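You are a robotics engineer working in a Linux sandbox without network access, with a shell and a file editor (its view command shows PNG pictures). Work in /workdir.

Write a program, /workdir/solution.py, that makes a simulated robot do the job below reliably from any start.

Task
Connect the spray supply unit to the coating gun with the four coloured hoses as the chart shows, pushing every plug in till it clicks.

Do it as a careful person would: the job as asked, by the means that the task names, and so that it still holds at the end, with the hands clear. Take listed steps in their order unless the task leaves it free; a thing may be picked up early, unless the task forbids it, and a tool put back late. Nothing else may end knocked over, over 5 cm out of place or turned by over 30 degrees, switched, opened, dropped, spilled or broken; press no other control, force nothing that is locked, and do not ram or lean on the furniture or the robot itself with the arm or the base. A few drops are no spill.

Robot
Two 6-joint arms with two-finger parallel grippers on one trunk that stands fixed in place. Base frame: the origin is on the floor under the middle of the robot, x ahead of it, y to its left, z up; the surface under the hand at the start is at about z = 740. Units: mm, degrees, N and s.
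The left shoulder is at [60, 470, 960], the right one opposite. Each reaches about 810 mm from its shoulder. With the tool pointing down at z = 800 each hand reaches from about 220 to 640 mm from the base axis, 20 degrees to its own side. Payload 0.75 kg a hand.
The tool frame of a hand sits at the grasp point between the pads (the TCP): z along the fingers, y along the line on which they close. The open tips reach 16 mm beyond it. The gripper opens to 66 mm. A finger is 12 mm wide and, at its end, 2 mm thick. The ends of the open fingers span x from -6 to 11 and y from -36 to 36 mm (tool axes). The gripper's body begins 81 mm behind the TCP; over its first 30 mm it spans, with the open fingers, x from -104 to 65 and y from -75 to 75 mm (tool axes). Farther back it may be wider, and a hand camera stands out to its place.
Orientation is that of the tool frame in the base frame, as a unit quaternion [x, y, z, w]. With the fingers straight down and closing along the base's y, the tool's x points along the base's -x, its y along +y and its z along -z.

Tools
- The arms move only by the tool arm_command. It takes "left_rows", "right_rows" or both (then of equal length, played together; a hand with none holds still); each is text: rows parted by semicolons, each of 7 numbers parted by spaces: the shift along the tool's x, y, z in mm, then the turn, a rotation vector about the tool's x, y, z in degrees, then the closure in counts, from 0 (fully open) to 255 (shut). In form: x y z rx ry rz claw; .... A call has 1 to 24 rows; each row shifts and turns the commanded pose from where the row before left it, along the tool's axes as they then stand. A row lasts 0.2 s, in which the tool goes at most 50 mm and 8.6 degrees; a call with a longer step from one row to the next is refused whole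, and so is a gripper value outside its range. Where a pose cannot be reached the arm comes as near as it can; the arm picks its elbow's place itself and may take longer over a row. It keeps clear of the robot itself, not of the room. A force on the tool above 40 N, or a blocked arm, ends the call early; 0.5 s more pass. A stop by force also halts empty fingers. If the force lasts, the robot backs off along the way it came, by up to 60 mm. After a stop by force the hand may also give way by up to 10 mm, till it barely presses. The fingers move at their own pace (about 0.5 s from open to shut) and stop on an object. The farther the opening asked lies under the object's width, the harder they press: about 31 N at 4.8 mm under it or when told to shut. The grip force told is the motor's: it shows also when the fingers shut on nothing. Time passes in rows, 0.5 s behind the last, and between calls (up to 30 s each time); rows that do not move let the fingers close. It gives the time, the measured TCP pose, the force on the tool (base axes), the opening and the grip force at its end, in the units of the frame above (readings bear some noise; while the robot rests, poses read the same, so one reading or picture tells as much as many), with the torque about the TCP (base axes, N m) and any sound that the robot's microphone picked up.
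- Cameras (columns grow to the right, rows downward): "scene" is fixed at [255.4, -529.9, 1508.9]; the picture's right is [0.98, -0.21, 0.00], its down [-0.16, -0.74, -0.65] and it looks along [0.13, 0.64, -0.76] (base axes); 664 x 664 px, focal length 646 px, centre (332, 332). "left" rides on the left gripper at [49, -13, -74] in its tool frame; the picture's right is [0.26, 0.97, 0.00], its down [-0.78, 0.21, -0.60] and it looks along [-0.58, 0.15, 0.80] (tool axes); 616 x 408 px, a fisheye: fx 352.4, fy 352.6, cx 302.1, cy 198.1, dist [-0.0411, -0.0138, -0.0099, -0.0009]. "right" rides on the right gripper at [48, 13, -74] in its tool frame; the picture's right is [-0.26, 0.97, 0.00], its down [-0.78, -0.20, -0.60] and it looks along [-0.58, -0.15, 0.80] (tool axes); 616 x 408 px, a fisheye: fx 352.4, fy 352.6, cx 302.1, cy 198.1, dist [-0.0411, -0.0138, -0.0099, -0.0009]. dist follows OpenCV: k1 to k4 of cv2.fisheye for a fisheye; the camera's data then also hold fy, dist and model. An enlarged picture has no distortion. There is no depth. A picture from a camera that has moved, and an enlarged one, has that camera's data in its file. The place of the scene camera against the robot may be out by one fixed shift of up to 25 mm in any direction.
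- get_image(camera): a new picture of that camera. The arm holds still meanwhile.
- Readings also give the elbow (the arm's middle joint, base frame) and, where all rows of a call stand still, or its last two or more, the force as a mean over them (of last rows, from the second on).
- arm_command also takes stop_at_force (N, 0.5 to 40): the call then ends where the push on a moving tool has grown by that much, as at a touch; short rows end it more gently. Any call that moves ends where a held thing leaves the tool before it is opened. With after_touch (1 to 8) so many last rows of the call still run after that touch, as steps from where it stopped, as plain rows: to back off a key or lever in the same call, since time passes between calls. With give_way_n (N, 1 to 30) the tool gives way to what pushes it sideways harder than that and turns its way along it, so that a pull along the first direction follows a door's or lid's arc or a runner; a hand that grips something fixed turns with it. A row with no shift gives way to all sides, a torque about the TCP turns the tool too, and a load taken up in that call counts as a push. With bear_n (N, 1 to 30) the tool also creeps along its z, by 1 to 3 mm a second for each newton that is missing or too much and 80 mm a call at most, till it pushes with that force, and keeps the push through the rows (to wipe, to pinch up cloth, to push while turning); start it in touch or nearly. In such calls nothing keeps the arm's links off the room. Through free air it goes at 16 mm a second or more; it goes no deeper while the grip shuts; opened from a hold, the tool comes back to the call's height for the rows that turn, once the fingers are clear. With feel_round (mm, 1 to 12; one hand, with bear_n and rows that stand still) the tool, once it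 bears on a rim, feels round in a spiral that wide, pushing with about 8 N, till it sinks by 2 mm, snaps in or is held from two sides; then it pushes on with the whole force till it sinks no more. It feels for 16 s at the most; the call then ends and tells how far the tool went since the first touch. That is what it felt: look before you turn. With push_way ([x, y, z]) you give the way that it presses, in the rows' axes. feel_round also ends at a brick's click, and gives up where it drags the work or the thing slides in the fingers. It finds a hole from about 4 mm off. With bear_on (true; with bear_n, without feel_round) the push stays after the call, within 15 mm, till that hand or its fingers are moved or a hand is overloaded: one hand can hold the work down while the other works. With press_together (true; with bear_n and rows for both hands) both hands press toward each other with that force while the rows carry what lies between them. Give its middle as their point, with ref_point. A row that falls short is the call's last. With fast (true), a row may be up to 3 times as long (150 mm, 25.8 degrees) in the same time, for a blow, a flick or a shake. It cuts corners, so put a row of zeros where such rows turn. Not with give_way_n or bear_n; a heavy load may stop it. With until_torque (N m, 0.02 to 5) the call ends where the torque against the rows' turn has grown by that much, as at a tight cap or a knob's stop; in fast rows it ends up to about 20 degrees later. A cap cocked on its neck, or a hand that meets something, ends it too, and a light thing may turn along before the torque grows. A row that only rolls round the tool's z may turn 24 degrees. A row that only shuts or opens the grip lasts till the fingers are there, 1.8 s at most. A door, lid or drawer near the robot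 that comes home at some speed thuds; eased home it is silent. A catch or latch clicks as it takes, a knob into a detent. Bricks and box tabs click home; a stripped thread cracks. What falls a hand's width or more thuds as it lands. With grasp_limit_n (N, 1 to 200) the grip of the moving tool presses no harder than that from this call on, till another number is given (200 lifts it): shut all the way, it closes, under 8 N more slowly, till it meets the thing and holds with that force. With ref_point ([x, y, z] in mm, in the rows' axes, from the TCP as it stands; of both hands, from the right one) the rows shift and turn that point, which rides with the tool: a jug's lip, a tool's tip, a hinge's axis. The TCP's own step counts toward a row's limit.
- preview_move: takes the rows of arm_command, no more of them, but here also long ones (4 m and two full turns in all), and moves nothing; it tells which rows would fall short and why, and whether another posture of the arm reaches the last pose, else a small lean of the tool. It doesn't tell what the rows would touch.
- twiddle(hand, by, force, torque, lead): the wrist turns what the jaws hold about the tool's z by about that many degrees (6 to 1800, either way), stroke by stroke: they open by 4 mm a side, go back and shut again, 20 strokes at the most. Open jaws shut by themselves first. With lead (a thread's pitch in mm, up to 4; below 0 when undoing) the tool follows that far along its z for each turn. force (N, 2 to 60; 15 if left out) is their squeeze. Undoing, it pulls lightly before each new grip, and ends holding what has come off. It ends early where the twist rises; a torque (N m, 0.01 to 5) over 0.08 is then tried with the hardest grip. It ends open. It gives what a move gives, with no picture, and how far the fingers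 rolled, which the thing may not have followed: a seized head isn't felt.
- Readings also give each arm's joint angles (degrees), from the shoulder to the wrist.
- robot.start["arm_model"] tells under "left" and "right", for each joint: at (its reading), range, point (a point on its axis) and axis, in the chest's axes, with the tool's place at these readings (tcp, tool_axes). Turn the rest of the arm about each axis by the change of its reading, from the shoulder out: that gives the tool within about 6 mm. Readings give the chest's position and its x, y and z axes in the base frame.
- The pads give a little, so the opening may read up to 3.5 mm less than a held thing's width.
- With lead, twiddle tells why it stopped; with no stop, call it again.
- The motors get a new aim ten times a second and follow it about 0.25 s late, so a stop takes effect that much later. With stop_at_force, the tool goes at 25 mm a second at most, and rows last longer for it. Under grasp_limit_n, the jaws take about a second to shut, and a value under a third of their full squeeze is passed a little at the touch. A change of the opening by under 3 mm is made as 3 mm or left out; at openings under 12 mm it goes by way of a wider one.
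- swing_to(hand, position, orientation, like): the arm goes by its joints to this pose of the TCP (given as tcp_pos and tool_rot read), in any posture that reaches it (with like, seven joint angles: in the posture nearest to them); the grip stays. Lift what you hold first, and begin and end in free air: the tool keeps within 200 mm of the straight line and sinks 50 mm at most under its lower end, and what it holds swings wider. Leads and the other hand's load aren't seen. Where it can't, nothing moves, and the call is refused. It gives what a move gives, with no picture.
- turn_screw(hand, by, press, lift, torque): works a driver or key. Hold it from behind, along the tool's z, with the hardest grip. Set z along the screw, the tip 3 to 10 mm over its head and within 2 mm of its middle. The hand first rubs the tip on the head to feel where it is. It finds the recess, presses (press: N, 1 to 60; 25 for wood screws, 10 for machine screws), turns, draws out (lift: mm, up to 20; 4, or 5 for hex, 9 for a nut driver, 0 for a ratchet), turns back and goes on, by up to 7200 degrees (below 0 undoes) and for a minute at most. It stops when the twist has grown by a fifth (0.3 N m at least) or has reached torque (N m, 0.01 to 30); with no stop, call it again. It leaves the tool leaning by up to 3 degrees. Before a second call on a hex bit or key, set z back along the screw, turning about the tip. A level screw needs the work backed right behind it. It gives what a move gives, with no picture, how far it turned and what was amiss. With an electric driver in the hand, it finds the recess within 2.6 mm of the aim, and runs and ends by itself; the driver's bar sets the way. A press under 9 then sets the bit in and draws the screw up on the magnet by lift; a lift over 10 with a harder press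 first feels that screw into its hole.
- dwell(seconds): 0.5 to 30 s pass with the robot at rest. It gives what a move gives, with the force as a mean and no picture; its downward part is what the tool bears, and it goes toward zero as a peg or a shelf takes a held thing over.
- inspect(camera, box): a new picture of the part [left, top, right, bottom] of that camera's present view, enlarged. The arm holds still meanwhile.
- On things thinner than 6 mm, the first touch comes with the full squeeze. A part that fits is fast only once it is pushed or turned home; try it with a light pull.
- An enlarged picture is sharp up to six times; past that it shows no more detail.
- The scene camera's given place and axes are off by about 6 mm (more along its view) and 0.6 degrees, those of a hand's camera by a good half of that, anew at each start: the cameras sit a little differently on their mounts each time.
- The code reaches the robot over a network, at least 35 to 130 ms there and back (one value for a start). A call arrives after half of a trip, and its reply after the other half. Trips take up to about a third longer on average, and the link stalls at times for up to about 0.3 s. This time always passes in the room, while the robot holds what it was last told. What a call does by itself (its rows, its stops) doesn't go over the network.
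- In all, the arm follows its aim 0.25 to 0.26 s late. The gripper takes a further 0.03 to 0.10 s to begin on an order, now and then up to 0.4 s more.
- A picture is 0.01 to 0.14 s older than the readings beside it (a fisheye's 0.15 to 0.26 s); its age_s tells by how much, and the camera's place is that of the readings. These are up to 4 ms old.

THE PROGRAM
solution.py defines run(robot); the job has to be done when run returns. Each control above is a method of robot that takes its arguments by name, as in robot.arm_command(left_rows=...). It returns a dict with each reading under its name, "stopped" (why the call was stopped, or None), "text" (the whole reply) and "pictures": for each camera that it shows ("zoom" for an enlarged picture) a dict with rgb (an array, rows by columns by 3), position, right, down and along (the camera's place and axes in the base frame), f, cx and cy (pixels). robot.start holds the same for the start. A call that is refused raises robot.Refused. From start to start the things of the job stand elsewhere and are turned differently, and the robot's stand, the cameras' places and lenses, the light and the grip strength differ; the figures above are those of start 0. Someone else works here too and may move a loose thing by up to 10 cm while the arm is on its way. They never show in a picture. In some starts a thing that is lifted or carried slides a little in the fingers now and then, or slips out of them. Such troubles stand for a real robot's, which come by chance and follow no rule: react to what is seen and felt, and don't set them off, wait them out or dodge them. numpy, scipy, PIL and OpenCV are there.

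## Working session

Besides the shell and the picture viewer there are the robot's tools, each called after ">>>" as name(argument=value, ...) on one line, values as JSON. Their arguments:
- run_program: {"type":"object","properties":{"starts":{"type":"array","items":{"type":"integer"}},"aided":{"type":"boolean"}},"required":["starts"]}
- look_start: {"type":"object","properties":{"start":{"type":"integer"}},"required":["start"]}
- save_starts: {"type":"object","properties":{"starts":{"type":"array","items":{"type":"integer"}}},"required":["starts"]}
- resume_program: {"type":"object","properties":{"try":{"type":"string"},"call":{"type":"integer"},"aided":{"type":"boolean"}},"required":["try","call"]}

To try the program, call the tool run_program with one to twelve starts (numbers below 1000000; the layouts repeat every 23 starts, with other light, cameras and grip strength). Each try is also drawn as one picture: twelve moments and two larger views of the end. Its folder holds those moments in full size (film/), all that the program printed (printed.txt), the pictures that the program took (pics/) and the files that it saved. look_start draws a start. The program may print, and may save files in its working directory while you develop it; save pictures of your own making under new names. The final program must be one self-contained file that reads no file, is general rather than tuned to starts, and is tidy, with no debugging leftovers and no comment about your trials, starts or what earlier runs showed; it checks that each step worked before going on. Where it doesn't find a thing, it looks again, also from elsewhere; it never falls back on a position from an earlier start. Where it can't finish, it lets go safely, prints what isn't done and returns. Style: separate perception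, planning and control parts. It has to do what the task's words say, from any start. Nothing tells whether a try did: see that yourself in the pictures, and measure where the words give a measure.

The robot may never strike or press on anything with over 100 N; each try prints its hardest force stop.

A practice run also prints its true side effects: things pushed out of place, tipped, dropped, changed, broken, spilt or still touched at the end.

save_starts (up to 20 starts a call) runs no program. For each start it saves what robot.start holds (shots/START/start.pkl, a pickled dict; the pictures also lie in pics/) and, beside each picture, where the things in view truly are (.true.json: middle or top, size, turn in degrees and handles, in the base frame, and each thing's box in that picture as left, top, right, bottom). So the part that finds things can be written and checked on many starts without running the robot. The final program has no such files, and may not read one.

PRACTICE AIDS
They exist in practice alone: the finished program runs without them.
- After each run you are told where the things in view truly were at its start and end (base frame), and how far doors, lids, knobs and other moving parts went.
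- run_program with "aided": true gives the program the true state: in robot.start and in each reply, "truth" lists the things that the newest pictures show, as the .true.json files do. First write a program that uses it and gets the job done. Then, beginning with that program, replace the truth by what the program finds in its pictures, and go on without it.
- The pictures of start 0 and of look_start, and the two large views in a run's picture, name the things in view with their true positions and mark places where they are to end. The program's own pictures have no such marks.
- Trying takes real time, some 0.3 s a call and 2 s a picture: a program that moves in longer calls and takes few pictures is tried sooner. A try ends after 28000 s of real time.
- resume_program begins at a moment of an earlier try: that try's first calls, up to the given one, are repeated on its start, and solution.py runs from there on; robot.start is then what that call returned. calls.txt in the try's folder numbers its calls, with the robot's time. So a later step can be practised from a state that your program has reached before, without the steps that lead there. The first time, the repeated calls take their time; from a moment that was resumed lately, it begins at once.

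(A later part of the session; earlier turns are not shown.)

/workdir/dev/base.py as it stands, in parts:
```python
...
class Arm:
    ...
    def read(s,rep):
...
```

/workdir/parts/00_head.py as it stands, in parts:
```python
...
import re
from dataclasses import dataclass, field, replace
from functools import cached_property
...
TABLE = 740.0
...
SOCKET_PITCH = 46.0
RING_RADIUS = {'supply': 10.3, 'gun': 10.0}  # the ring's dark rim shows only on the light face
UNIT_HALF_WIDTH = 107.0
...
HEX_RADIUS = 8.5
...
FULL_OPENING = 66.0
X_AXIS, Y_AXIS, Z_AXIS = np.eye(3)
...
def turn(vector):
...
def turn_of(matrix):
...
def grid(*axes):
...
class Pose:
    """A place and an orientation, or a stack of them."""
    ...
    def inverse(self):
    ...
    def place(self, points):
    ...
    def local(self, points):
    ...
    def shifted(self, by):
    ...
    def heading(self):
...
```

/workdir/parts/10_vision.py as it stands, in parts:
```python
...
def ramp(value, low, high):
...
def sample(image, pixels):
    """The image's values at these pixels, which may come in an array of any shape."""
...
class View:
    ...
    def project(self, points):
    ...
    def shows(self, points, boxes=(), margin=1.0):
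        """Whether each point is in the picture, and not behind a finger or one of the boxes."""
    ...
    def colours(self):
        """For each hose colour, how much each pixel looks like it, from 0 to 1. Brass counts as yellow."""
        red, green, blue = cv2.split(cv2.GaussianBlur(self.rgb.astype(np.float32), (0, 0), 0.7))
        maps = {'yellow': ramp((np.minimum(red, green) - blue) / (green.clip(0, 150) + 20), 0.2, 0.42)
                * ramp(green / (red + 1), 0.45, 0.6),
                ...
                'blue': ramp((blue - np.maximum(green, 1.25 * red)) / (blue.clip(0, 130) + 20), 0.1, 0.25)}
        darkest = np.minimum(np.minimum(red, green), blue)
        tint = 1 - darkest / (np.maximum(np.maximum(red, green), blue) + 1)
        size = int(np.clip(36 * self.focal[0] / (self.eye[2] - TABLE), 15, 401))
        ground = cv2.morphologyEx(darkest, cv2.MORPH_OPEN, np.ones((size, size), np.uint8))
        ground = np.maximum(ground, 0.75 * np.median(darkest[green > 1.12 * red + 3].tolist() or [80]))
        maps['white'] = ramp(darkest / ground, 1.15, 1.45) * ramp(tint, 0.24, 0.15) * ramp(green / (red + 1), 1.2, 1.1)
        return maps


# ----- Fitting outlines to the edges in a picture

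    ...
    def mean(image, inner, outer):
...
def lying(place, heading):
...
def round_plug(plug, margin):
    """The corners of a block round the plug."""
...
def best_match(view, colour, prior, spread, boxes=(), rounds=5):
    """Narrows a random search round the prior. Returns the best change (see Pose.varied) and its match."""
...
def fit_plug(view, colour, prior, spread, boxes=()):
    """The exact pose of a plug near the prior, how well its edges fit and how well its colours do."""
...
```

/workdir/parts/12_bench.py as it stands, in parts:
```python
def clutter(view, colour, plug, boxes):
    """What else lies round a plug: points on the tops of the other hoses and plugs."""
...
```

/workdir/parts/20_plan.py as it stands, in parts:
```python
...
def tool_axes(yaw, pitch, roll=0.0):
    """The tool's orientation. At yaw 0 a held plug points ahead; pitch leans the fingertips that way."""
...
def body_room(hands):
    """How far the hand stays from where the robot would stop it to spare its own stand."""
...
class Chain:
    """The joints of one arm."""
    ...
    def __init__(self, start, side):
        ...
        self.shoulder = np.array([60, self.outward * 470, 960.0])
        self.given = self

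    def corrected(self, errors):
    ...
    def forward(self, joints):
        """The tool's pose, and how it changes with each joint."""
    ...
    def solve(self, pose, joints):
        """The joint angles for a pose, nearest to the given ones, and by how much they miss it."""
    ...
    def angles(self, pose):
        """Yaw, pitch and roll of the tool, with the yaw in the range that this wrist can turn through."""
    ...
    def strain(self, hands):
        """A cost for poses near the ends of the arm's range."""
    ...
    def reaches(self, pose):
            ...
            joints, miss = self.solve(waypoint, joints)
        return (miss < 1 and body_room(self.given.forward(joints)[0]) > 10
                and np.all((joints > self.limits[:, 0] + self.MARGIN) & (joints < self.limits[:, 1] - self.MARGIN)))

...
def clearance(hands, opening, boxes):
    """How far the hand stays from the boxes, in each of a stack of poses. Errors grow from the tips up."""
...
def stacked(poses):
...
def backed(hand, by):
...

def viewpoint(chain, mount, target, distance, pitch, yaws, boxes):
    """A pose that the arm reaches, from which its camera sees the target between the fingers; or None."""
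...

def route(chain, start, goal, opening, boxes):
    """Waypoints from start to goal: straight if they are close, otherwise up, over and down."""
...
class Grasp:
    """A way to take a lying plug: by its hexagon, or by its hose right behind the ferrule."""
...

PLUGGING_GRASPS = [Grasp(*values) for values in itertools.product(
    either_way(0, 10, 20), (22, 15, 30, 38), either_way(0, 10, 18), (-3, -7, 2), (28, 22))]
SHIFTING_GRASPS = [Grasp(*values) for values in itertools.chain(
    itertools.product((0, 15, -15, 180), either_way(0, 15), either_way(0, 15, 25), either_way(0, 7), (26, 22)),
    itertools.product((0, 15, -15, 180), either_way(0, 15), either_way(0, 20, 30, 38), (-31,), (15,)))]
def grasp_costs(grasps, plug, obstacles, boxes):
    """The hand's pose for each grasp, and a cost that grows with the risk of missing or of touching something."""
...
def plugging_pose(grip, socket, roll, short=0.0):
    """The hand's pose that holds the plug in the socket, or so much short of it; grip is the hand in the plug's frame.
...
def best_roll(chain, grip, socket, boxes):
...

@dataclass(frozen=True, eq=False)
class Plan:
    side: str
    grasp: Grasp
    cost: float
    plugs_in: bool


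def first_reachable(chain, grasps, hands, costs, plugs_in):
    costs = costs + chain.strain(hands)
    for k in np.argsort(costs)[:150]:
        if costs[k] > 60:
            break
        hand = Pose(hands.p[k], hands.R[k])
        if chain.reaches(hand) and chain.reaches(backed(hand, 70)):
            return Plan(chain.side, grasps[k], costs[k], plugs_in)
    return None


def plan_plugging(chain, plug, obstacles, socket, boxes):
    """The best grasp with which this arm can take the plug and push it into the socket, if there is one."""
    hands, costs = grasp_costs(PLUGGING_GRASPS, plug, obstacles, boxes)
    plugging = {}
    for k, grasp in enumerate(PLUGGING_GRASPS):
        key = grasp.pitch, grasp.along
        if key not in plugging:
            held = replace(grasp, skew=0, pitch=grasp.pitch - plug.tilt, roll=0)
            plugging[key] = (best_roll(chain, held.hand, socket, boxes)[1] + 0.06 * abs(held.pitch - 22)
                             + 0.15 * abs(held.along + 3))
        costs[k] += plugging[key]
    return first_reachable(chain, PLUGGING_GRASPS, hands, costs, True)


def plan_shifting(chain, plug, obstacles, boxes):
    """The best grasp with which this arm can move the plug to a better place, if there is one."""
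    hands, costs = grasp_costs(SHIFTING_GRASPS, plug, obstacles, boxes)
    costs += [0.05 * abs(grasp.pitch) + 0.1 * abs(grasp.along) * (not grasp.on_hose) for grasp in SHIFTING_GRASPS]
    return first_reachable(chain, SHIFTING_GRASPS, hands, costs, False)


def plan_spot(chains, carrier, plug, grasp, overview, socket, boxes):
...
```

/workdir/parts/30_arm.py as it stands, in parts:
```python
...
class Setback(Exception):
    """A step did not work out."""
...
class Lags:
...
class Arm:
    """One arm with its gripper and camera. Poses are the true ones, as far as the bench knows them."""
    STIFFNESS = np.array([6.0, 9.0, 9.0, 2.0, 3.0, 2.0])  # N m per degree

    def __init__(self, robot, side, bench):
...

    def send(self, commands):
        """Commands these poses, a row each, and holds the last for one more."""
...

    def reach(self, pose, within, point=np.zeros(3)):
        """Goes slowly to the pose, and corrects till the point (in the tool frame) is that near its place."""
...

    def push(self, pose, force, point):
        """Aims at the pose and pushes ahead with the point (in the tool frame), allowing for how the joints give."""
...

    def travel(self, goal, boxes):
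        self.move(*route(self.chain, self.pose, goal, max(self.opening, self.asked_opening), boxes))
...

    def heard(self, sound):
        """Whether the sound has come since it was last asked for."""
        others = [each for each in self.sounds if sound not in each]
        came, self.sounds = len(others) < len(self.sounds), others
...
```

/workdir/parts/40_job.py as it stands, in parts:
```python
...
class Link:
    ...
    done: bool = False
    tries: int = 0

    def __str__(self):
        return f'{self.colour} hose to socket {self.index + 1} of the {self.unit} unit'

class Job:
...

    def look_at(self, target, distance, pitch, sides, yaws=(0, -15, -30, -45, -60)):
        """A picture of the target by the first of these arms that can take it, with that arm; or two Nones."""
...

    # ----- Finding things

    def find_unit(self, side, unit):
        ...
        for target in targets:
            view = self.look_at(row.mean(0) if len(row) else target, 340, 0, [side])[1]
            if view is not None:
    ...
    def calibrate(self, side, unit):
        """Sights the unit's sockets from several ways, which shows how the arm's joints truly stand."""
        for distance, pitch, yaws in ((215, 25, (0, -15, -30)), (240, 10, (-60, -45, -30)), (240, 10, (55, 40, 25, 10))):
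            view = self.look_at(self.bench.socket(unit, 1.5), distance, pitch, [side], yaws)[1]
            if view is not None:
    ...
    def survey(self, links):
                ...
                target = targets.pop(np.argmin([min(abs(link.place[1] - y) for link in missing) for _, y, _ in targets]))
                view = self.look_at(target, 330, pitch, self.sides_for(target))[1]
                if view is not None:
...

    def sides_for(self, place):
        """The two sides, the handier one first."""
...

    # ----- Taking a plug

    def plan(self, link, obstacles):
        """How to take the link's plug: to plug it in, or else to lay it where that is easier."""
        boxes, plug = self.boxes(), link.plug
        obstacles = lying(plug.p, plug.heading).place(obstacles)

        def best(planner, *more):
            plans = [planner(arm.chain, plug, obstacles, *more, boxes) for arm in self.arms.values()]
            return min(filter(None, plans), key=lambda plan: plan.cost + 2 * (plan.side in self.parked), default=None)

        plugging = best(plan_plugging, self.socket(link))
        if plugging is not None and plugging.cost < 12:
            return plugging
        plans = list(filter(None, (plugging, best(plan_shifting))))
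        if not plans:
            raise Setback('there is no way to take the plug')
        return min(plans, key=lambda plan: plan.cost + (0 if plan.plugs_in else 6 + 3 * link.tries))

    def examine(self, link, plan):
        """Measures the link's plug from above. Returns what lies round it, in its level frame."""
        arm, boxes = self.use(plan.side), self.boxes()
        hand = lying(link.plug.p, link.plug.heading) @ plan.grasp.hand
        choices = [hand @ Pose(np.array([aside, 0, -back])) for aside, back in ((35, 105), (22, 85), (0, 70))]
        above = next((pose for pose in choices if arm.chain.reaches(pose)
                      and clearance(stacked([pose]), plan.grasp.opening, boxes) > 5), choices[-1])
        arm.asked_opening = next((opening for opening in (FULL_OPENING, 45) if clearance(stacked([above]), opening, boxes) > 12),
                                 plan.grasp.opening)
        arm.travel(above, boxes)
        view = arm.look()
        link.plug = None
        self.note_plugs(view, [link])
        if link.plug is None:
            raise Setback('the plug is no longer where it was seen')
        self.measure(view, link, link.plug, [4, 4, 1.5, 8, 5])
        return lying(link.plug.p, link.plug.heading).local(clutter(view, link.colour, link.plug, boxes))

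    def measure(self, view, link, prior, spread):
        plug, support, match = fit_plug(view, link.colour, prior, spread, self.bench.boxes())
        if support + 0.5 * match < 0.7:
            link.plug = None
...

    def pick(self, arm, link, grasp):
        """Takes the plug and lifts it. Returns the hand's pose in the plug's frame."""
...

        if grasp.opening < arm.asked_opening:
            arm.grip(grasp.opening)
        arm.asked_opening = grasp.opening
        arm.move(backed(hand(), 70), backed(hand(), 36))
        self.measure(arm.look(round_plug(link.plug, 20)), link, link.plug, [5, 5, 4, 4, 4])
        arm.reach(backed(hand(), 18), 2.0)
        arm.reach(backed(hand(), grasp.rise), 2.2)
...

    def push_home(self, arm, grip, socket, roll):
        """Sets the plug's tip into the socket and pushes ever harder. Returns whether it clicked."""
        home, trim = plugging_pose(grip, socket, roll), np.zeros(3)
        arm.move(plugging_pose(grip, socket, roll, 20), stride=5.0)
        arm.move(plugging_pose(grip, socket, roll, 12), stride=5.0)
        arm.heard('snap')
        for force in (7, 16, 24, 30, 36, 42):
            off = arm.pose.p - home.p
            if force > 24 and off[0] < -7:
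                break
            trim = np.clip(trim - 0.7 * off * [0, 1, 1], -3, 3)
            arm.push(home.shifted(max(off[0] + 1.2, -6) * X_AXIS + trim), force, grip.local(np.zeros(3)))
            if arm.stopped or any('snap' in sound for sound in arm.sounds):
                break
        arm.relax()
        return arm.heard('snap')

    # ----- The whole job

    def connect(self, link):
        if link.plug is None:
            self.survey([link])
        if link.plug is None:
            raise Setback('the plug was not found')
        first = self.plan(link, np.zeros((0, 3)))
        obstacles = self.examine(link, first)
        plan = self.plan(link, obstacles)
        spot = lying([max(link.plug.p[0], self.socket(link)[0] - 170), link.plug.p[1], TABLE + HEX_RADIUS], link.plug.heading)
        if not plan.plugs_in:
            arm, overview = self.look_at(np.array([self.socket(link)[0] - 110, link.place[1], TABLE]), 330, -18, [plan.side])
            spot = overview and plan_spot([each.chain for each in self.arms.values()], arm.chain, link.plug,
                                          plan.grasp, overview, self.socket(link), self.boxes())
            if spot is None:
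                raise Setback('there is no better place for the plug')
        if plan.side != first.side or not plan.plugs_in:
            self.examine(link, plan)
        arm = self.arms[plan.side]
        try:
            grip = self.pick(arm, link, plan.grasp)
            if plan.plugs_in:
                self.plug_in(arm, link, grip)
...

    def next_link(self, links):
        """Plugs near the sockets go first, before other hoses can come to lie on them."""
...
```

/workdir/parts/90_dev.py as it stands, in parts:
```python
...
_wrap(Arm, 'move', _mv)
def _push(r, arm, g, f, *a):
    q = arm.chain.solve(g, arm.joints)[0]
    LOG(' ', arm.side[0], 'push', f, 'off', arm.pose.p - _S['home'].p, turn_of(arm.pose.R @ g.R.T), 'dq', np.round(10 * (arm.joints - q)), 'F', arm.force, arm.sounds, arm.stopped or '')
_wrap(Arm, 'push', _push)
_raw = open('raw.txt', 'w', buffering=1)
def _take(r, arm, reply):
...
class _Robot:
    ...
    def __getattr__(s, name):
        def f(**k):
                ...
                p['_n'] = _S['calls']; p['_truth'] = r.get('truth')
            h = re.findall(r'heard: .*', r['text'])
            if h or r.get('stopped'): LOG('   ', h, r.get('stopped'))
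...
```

```bash
cd /workdir && python3 - <<'E'
def sub(path, old, new, count=1):
    s=open(path).read(); assert s.count(old)>=1, (path, old); open(path,'w').write(s.replace(old,new,count))
def between(path, a, b, new):
    s=open(path).read(); i=s.index(a); j=s.index(b,i) if b else len(s); open(path,'w').write(s[:i]+new+s[j:])
V='parts/10_vision.py'
between(V,"        maps = {'yellow'","        size = int(",'''        darkest = np.minimum(np.minimum(red, green), blue)
        glare = ramp(darkest, 105, 130)
        yellower, redder = np.minimum(red, green) - blue, red - np.maximum(green, blue)
        maps = {'yellow': np.maximum(ramp(self.goldness, 0.2, 0.42), glare * ramp(yellower, 30, 48))
                * ramp(green / (red + 1), 0.45, 0.6),
                'red': np.maximum(ramp(redder / (red + 20), 0.25, 0.42), glare * ramp(redder, 17, 30)),
                'blue': np.maximum(ramp((blue - np.maximum(green, 1.25 * red)) / (blue + 20), 0.1, 0.25),
                                   glare * ramp(blue - red, 15, 27) * ramp(blue - green, 5, 15))}
        tint = 1 - darkest / (np.maximum(np.maximum(red, green), blue) + 1)
''')
sub(V,"        maps['white'] = ramp(darkest / ground, 1.15, 1.45) * ramp(tint, 0.24, 0.15) * ramp(green / (red + 1), 1.2, 1.1)\n",
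"        maps['white'] = (ramp(darkest / ground, 1.15, 1.45) * ramp(tint, 0.24, 0.15) * ramp(green / (red + 1), 1.2, 1.1)\n                         * (1 - np.maximum(maps['red'], maps['blue'])))\n")
sub('parts/00_head.py',"'gun': 10.0}","'gun': 10.12}")

P='parts/20_plan.py'
sub(P,"        self.given = self\n","        self.limits[4, 0] = 7  # a straight wrist has no hold on the tool's way\n        self.given = self\n")
sub(P,"body_room(self.given.forward(joints)[0]) > 10","body_room(self.given.forward(joints)[0]) > 12")
between(P,"def viewpoint(","def route(",'''def viewpoint(chain, mount, target, distance, ways, boxes):
    """The first pose of these (yaw, pitch) that the arm reaches, with the target between the fingers; or None."""
    for yaw, pitch in ways:
        axes = tool_axes(yaw, pitch)
        hand = Pose(target - axes @ mount.place(distance * Z_AXIS), axes)
        if hand.p[2] > TABLE + 70 and clearance(stacked([hand]), FULL_OPENING, boxes) > 20 and chain.reaches(hand):
            return hand
    return None


def inward(chain, pitch, yaws=(0, 15, 30, 45, 60)):
    """Ways to look at something from the front, turning ever more to the other arm's side."""
    return [(-yaw * chain.outward, pitch + lean) for yaw in yaws for lean in (0, 12, -12, 24)]


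def downward(heading):
    """Ways to look down at something, the steepest first, turned as near as may be to the heading."""
    return sorted(itertools.product(range(-120, 121, 30), (-10, 2, 14, 26)),
                  key=lambda way: way[1] + 0.1 * abs(way[0] - heading))


''')
between(P,"@dataclass(frozen=True, eq=False)\nclass Plan",None,'''@dataclass(frozen=True, eq=False)
class Plan:
    side: str
    grasp: Grasp
    hand: Pose
    cost: float
    plugs_in: bool


def cheapest(chain, grasps, hands, costs, plugs_in):
    costs = costs + chain.strain(hands)
    return [Plan(chain.side, grasps[k], Pose(hands.p[k], hands.R[k]), costs[k], plugs_in)
            for k in np.argsort(costs)[:150] if costs[k] < 80]


def plugging_plans(chain, plug, obstacles, socket, boxes):
    """Grasps with which this arm might take the plug and push it into the socket."""
    hands, costs = grasp_costs(PLUGGING_GRASPS, plug, obstacles, boxes)
    plugging = {}
    for k, grasp in enumerate(PLUGGING_GRASPS):
        key = grasp.pitch, grasp.along
        if key not in plugging:
            held = replace(grasp, skew=0, pitch=grasp.pitch - plug.tilt, roll=0)
            plugging[key] = (best_roll(chain, held.hand, socket, boxes)[1] + 0.06 * abs(held.pitch - 22)
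                             + 0.15 * abs(held.along + 3))
        costs[k] += plugging[key]
    return cheapest(chain, PLUGGING_GRASPS, hands, costs, True)


def shifting_plans(chain, plug, obstacles, boxes):
    """Grasps with which this arm might move the plug to a better place."""
    hands, costs = grasp_costs(SHIFTING_GRASPS, plug, obstacles, boxes)
    costs += [0.05 * abs(grasp.pitch) + 0.1 * abs(grasp.along) * (not grasp.on_hose) for grasp in SHIFTING_GRASPS]
    return cheapest(chain, SHIFTING_GRASPS, hands, costs, False)


def plan_spot(chains, carrier, plug, grasp, overview, socket, boxes):
    """A clear place that the carrier reaches with the plug, and from which an arm can plug it in; or None."""
    places = grid(socket[0] - np.arange(70, 200, 15), plug.p[1] + np.arange(-200, 201, 20), [TABLE + HEX_RADIUS])
    footprint = grid(np.arange(-30, 31, 4), np.arange(-24, 25, 4), [-3]) @ turn([0, 0, plug.heading]).T
    points = places[:, None] + footprint
    covered = np.max([sample(image, overview.project(points)) for image in overview.colours.values()], axis=0)
    costs = (60 * np.where(overview.shows(points), covered, 0.08).mean(1) + 0.015 * np.linalg.norm(places - plug.p, axis=1)
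             + 0.1 * np.clip(np.abs(places[:, 1] - socket[1]) - max(abs(plug.p[1] - socket[1]), 100), 0, None))
    spots = [lying(place, plug.heading) for place in places]
    hands, next_hands = (stacked([spot @ each.hand for spot in spots]) for each in (grasp, USUAL_GRASP))
    costs += carrier.strain(hands) + 100 * (clearance(hands, grasp.opening, boxes) < 10)
    pluggers = [chain for chain in chains if best_roll(chain, USUAL_GRASP.hand, socket, [])[1] < 50]
    costs += np.min([chain.strain(next_hands) for chain in pluggers or chains], axis=0).clip(0, 20)
    costs += 0.3 * np.clip(15 - clearance(next_hands, USUAL_GRASP.opening, boxes), 0, None)
    for k in np.argsort(costs)[:80]:
        hand = spots[k] @ grasp.hand
        if costs[k] < 100 and carrier.reaches(hand) and carrier.reaches(backed(hand, 70)):
            return spots[k]
    return None
''')
sub(P,"PLUGGING_GRASPS = [","USUAL_GRASP = Grasp(0, 26, 0, -3, 28)\nPLUGGING_GRASPS = [")

A='parts/30_arm.py'
sub(A,"    STIFFNESS = np.array([6.0, 9.0, 9.0, 2.0, 3.0, 2.0])  # N m per degree\n","    STIFFNESS = 2.8  # of a joint, in N m per degree\n")
between(A,"    def send(self","    def reach(",'''    def rows(self, start, commands, longest=45.0, widest=8.3):
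        claw = round(255 * (1 - self.asked_opening / FULL_OPENING))
        rows = []
        for before, command in zip([start, *commands], commands):
            step = before.inverse() @ command
            count = int(max(np.linalg.norm(step.p) / longest, np.linalg.norm(turn_of(step.R)) / widest)) + 1
            part = turn_of(step.R) / count
            rows += [' '.join(f'{value:.3f}' for value in (*step.p @ turn(k * part) / count, *part)) + f' {claw}'
                     for k in range(count)]
        return rows

    def send(self, commands):
        """Commands these poses, a row each, and holds the last for one more."""
        rows, self.command = self.rows(self.command, [*commands, commands[-1]]), commands[-1]
        for first in range(0, len(rows), 24):
            self.take_in(self.robot.arm_command(**{f'{self.side}_rows': ';'.join(rows[first:first + 24])}))
            if self.stopped:
                self.command = self.read
                return

    def course(self, stops, stride):
        """The commands that take the hand through these poses: each joint is led by as much as it is going to trail.

        Also returns each joint's last angle, and how far it goes since it last turns back.
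        """
        stops, joints = [self.pose, *stops], self.joints
        runs, commands = np.zeros(6), []
        for pose in (pose for a, b in zip(stops, stops[1:]) for pose in self.chain.between(a, b, stride)):
            last, (joints, _) = joints, self.chain.solve(pose, joints)
            step = joints - last
            runs = np.where(step * runs >= 0, runs + step, np.where(np.abs(step) > 0.04, step, runs))
            commands.append(self.command_for(joints + self.lags.expected(np.sign(runs) * (np.abs(runs) > 0.04))))
        return commands, joints, runs

    def can_go(self, *stops):
        """Whether the robot would let the hand get to the last of these poses."""
        commands = self.course(stops, 60.0)[0]
        rows = self.rows(self.command, commands[::-(len(commands) // 20 + 1)][::-1], 500, 90)
        return not re.search(rf'row {len(rows)}\\b', self.robot.preview_move(**{f'{self.side}_rows': ';'.join(rows)})['text'])

    def move(self, *stops, stride=30.0):
        before = self.joints
        commands, joints, runs = self.course(stops, stride)
        self.send(commands)
        if self.stopped:
            raise Setback(f'the {self.side} arm was stopped: {self.stopped}')
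        ways = np.sign(runs) * (np.abs(runs) > 0.04)
        seen = self.chain.given.solve(self.command, joints)[0] - self.joints
        if np.abs(seen - self.lags.expected(ways)).max() > 2.5:
            self.relax()
            if np.linalg.norm(self.pose.p - stops[-1].p) > 25:
                raise Setback(f'the {self.side} arm did not get to its place')
            return
        moved, direct = self.joints - before, np.abs(joints - before - runs) < 0.01
        went = np.where(direct & (np.abs(moved) > 0.06), np.sign(moved), ways * (direct | (np.abs(runs) > 0.5)))
        self.lags.learn(seen, went, np.abs(moved).sum())

''')
between(A,"    def push(","    def travel(",'''    def push(self, pose, point, force, spare):
        """Aims the point (in the tool frame) at its place in the pose, and pushes it ahead with the force.

        With spare, shoulder and elbow only bear the load: if they moved, their friction would swamp the force reading.
        """
        hand, slopes = self.chain.forward(self.joints)
        slopes[:3] += np.cross(slopes[3:].T, hand.R @ point).T / Chain.HAND_LENGTH
        weights, free = np.array([1, 1, 1, 0.25, 0.25, 0.25]), np.array([1, not spare, not spare, 1, 1, 1])
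        solver = np.linalg.pinv(slopes * free * weights[:, None]) * weights
        step = solver @ np.r_[pose.place(point) - hand.place(point), Chain.HAND_LENGTH * np.radians(turn_of(pose.R @ hand.R.T))]
        ways = np.clip(3000 * solver[:, 0], -1, 1) * np.sign(force)
        give = slopes[0] * force / 1000 / self.STIFFNESS
        self.send([self.command_for(self.joints + np.degrees(step) + self.lags.expected(ways) + give)])

''')

J='parts/40_job.py'
sub(J,"    tries: int = 0\n","    tries: int = 0\n    shifts: int = 0\n    handicaps: dict = field(default_factory=lambda: {'left': 0.0, 'right': 0.0})\n")
between(J,"    def look_at(","    # ----- Finding things",'''    def look_at(self, side, target, distance, ways):
        """A picture of the target, from the first of these ways that the arm reaches; or None."""
        hand = viewpoint(self.arms[side].chain, self.arms[side].mount, target, distance, ways, self.boxes())
        if hand is None:
            return None
        arm = self.use(side)
        arm.asked_opening = FULL_OPENING
        arm.travel(hand, self.boxes())
        return arm.look()

    def overlook(self, target, distance, pitch):
        """A picture of the target from the front, by the handier arm if it can take one; or None."""
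        sides = sorted(self.arms, key=lambda side: (np.linalg.norm(self.arms[side].chain.shoulder - target)
                                                    + 120 * (side in self.parked)))
        views = (self.look_at(side, target, distance, inward(self.arms[side].chain, pitch)) for side in sides)
        return next(filter(None, views), None)

''')
sub(J,"self.look_at(row.mean(0) if len(row) else target, 340, 0, [side])[1]","self.look_at(side, row.mean(0) if len(row) else target, 340, inward(arm.chain, 0))")
sub(J,"((215, 25, (0, -15, -30)), (240, 10, (-60, -45, -30)), (240, 10, (55, 40, 25, 10)))","((215, 25, (0, 15, 30)), (240, 10, (60, 45, 30)), (240, 10, (-55, -40, -25, -10)))")
sub(J,"self.look_at(self.bench.socket(unit, 1.5), distance, pitch, [side], yaws)[1]","self.look_at(side, self.bench.socket(unit, 1.5), distance, inward(self.arms[side].chain, pitch, yaws))")
sub(J,"self.look_at(target, 330, pitch, self.sides_for(target))[1]","self.overlook(target, 330, pitch)")
between(J,"    def sides_for(","    def pick(",'''    # ----- Taking a plug

    def plan(self, link, obstacles):
        """How to take the link's plug: to plug it in, or else to lay it where that is easier."""
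        boxes, plans = self.boxes(), []
        for arm in self.arms.values():
            plans += plugging_plans(arm.chain, link.plug, obstacles, self.socket(link), boxes)
            plans += shifting_plans(arm.chain, link.plug, obstacles, boxes)
        variety = np.random.default_rng(link.tries).uniform(0, 2 * (link.tries - link.shifts - 1), len(plans))
        costs = {plan: plan.cost + extra + 2 * (plan.side in self.parked) + (0 if plan.plugs_in else 9 + 6 * link.shifts)
                 for plan, extra in zip(plans, variety)}
        while costs:
            plan = min(costs, key=lambda each: costs[each] + link.handicaps[each.side])
            del costs[plan]
            arm, above = self.arms[plan.side], backed(plan.hand, 70)
            if arm.chain.reaches(plan.hand) and arm.chain.reaches(above):
                if plan.side in self.parked or arm.can_go(above, backed(plan.hand, -4)):
                    return plan
                link.handicaps[plan.side] += 1.5
        raise Setback('there is no way to take the plug')

    def examine(self, link, plan):
        """Measures the link's plug from above, with the hand that is to take it. Returns what lies round it."""
        view = self.look_at(plan.side, link.plug.p, 195, downward(self.arms[plan.side].chain.angles(plan.hand)[0]))
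        if view is None:
            link.handicaps[plan.side] += 10
            raise Setback('the plug cannot be seen from close by')
        link.plug = None
        self.note_plugs(view, [link])
        if link.plug is None:
            raise Setback('the plug is no longer where it was seen')
        self.measure(self.arms[plan.side].look(round_plug(link.plug, 20)), link, [3, 3, 1.5, 6, 5])
        return clutter(view, link.colour, link.plug, self.boxes())

    def measure(self, view, link, spread):
        """Sharpens what is known of the plug's pose, if its outline is clear."""
        plug, support, match = fit_plug(view, link.colour, link.plug, spread, self.bench.boxes())
        if support > 0.45 and match > 0.3:
            link.plug, link.place = plug, plug.p
        elif best_match(view, link.colour, link.plug, [1.5, 1.5, 1, 2, 2, 0.1])[1] < 0.35:
            link.plug = None
            raise Setback('the plug is not where it was expected')

''')
sub(J,'''        if grasp.opening < arm.asked_opening:
            arm.grip(grasp.opening)
        arm.asked_opening = grasp.opening
        arm.move(backed(hand(), 70), backed(hand(), 36))
        self.measure(arm.look(round_plug(link.plug, 20)), link, link.plug, [5, 5, 4, 4, 4])
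''','''        arm.asked_opening = grasp.opening
        arm.move(*route(arm.chain, arm.pose, backed(hand(), 70), grasp.opening + 10, self.boxes()), backed(hand(), 36))
        self.measure(arm.look(round_plug(link.plug, 20)), link, [3, 3, 2.5, 2.5, 3])
''')
between(J,"    def push_home(","    def next_link(",'''    def push_home(self, arm, grip, socket, roll):
        """Sets the plug's tip into the socket and pushes ever harder. Returns whether it clicked; if not, it is out again."""
        home, plug = plugging_pose(grip, socket, roll), grip.local(np.zeros(3))

        def short():
            return home.place(plug)[0] - arm.pose.place(plug)[0]

        arm.move(plugging_pose(grip, socket, roll, 15), stride=5.0)
        arm.move(plugging_pose(grip, socket, roll, 6.5), stride=3.0)
        arm.sounds.clear()
        spare = False
        for force in (7, 13, 18, 23, 27, 31, 35):
            spare = spare or np.linalg.norm(arm.force) > 25
            arm.push(home.shifted(-min(short() - 0.7, 6) * X_AXIS), plug, force, spare)
            if arm.stopped or arm.heard('snap') or (force > 20 and short() > 7):
                break
        arm.relax()
        if arm.heard('snap'):
            return True
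        for force in (12, 20, 28, 34):
            if short() < 5.5:
                arm.push(home.shifted(-(short() + 1) * X_AXIS), plug, -force, True)
        return False

    # ----- The whole job

    def prepare(self, link):
        """Finds the link's plug, and settles on a plan with the hand that has looked at it last."""
        if link.plug is None:
            self.survey([link])
        if link.plug is None:
            raise Setback('the plug was not found')
        plan = self.plan(link, np.zeros((0, 3)))
        for _ in range(3):
            side = plan.side
            plan = self.plan(link, self.examine(link, plan))
            if plan.side == side:
                return plan
        raise Setback('neither hand can take the plug')

    def connect(self, link):
        plan = self.prepare(link)
        arm, socket = self.arms[plan.side], self.socket(link)
        spot = lying([max(link.plug.p[0], socket[0] - 190), link.plug.p[1], TABLE + HEX_RADIUS], link.plug.heading)
        if not plan.plugs_in:
            link.shifts += 1
            overview = self.look_at(plan.side, np.array([socket[0] - 110, link.place[1], TABLE]), 330, inward(arm.chain, -18))
            spot = overview and plan_spot(self.bench.chains.values(), arm.chain, link.plug, plan.grasp, overview, socket,
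                                          self.boxes())
            if spot is None:
                raise Setback('there is no better place for the plug')
        try:
            grip = self.pick(arm, link, plan.grasp)
            if plan.plugs_in:
                self.plug_in(arm, link, grip)
            else:
                self.put_down(arm, link, spot, plan.grasp)
                link.plug = spot
        except Setback:
            self.recover(arm, link, spot, plan.grasp)
            raise

    def recover(self, arm, link, spot, grasp):
        """Lays down what the hand holds, and takes the hand up."""
        if arm.asked_opening == 0 and arm.opening > 2 and arm.pose.p[2] > TABLE + 35:
            with suppress(Setback):
                arm.move(arm.pose.shifted(-np.clip(arm.pose.p[0] - self.socket(link)[0] + 60, 0, 45) * X_AXIS))
                return self.put_down(arm, link, spot, grasp)
        link.place = np.array([*arm.pose.p[:2], TABLE])
        self.let_go(arm, grasp.opening)

''')
sub('parts/00_head.py',"from dataclasses","from contextlib import suppress\nfrom dataclasses")
between(A,"    def heard(",None,'''    def heard(self, sound):
        return any(sound in each for each in self.sounds)
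''')
D='parts/90_dev.py'
sub(D,"def _push(r, arm, g, f, *a):","def _push(r, arm, g, pt, f, spare):")
sub(D,"'push', f, 'off',","'push', f, 'S' if spare else 'A', 'off',")
sub(D,"_wrap(Arm, 'push', _push)","_wrap(Arm, 'push', _push)\n_wrap(Arm, 'can_go', lambda r, arm, *s: r or LOG('  CANNOT GO', arm.side, s[-1].p, arm.chain.angles(s[-1]), _S['text'][:230]))")
sub(D,"            h = re.findall(","            _S['text'] = r['text']; h = re.findall(")
E
dev/mk.sh; grep -n "MOST_TRIES" parts/40_job.py
```

```text
1578 solution.py
21:    MOST_TRIES = 7
337:            while links := [link for link in self.links if link.unit == unit and not link.done and link.tries < self.MOST_TRIES]:
```

```bash
cd /workdir; ls; ls parts dev runs 2>/dev/null | head -120; wc -l parts/*.py solution.py
```

```text
__pycache__
dev
parts
pics
runs
shots
solution.py
start0
tmp
dev:
base.py
calib.py
cam.py
exp1.py
exp2.py
exp3.py
exp4.py
exp5.py
expc.py
face.py
fing.py
fing2.py
h.py
handcal.py
kin.py
lags.py
lay.py
lg.sh
mk.sh
mont.py
obsv.py
plugm.py
pushes.py
scan.py
scan2.py
scenecal.py
sil.py
stiff.py
t1.py
t2.py
t3.py
t4.py
t5.py
t6.py
t7.py
t8.py
t9.py
track.py

parts:
00_head.py
10_vision.py
12_bench.py
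20_plan.py
30_arm.py
40_job.py
90_dev.py

runs:
002_start1
004_start0
005_start0
006_start0
006_start23
007_start0
008_start0
009_start0
010_start0
011_start0
012_start0
013_start22
014_start16
014_start22
015_start1
015_start10
015_start13
015_start14
015_start16
015_start18
015_start2
015_start20
015_start21
015_start5
015_start6
015_start7
016_start2
017_start2
018_start16
019_start16
020_start2
021_start2
022_start0
022_start10
022_start11
022_start13
022_start14
022_start18
022_start2
022_start20
022_start21
022_start3
022_start6
022_start7
   108 parts/00_head.py
   366 parts/10_vision.py
   105 parts/12_bench.py
   316 parts/20_plan.py
   180 parts/30_arm.py
   356 parts/40_job.py
   147 parts/90_dev.py
  1578 solution.py
  3156 total
```

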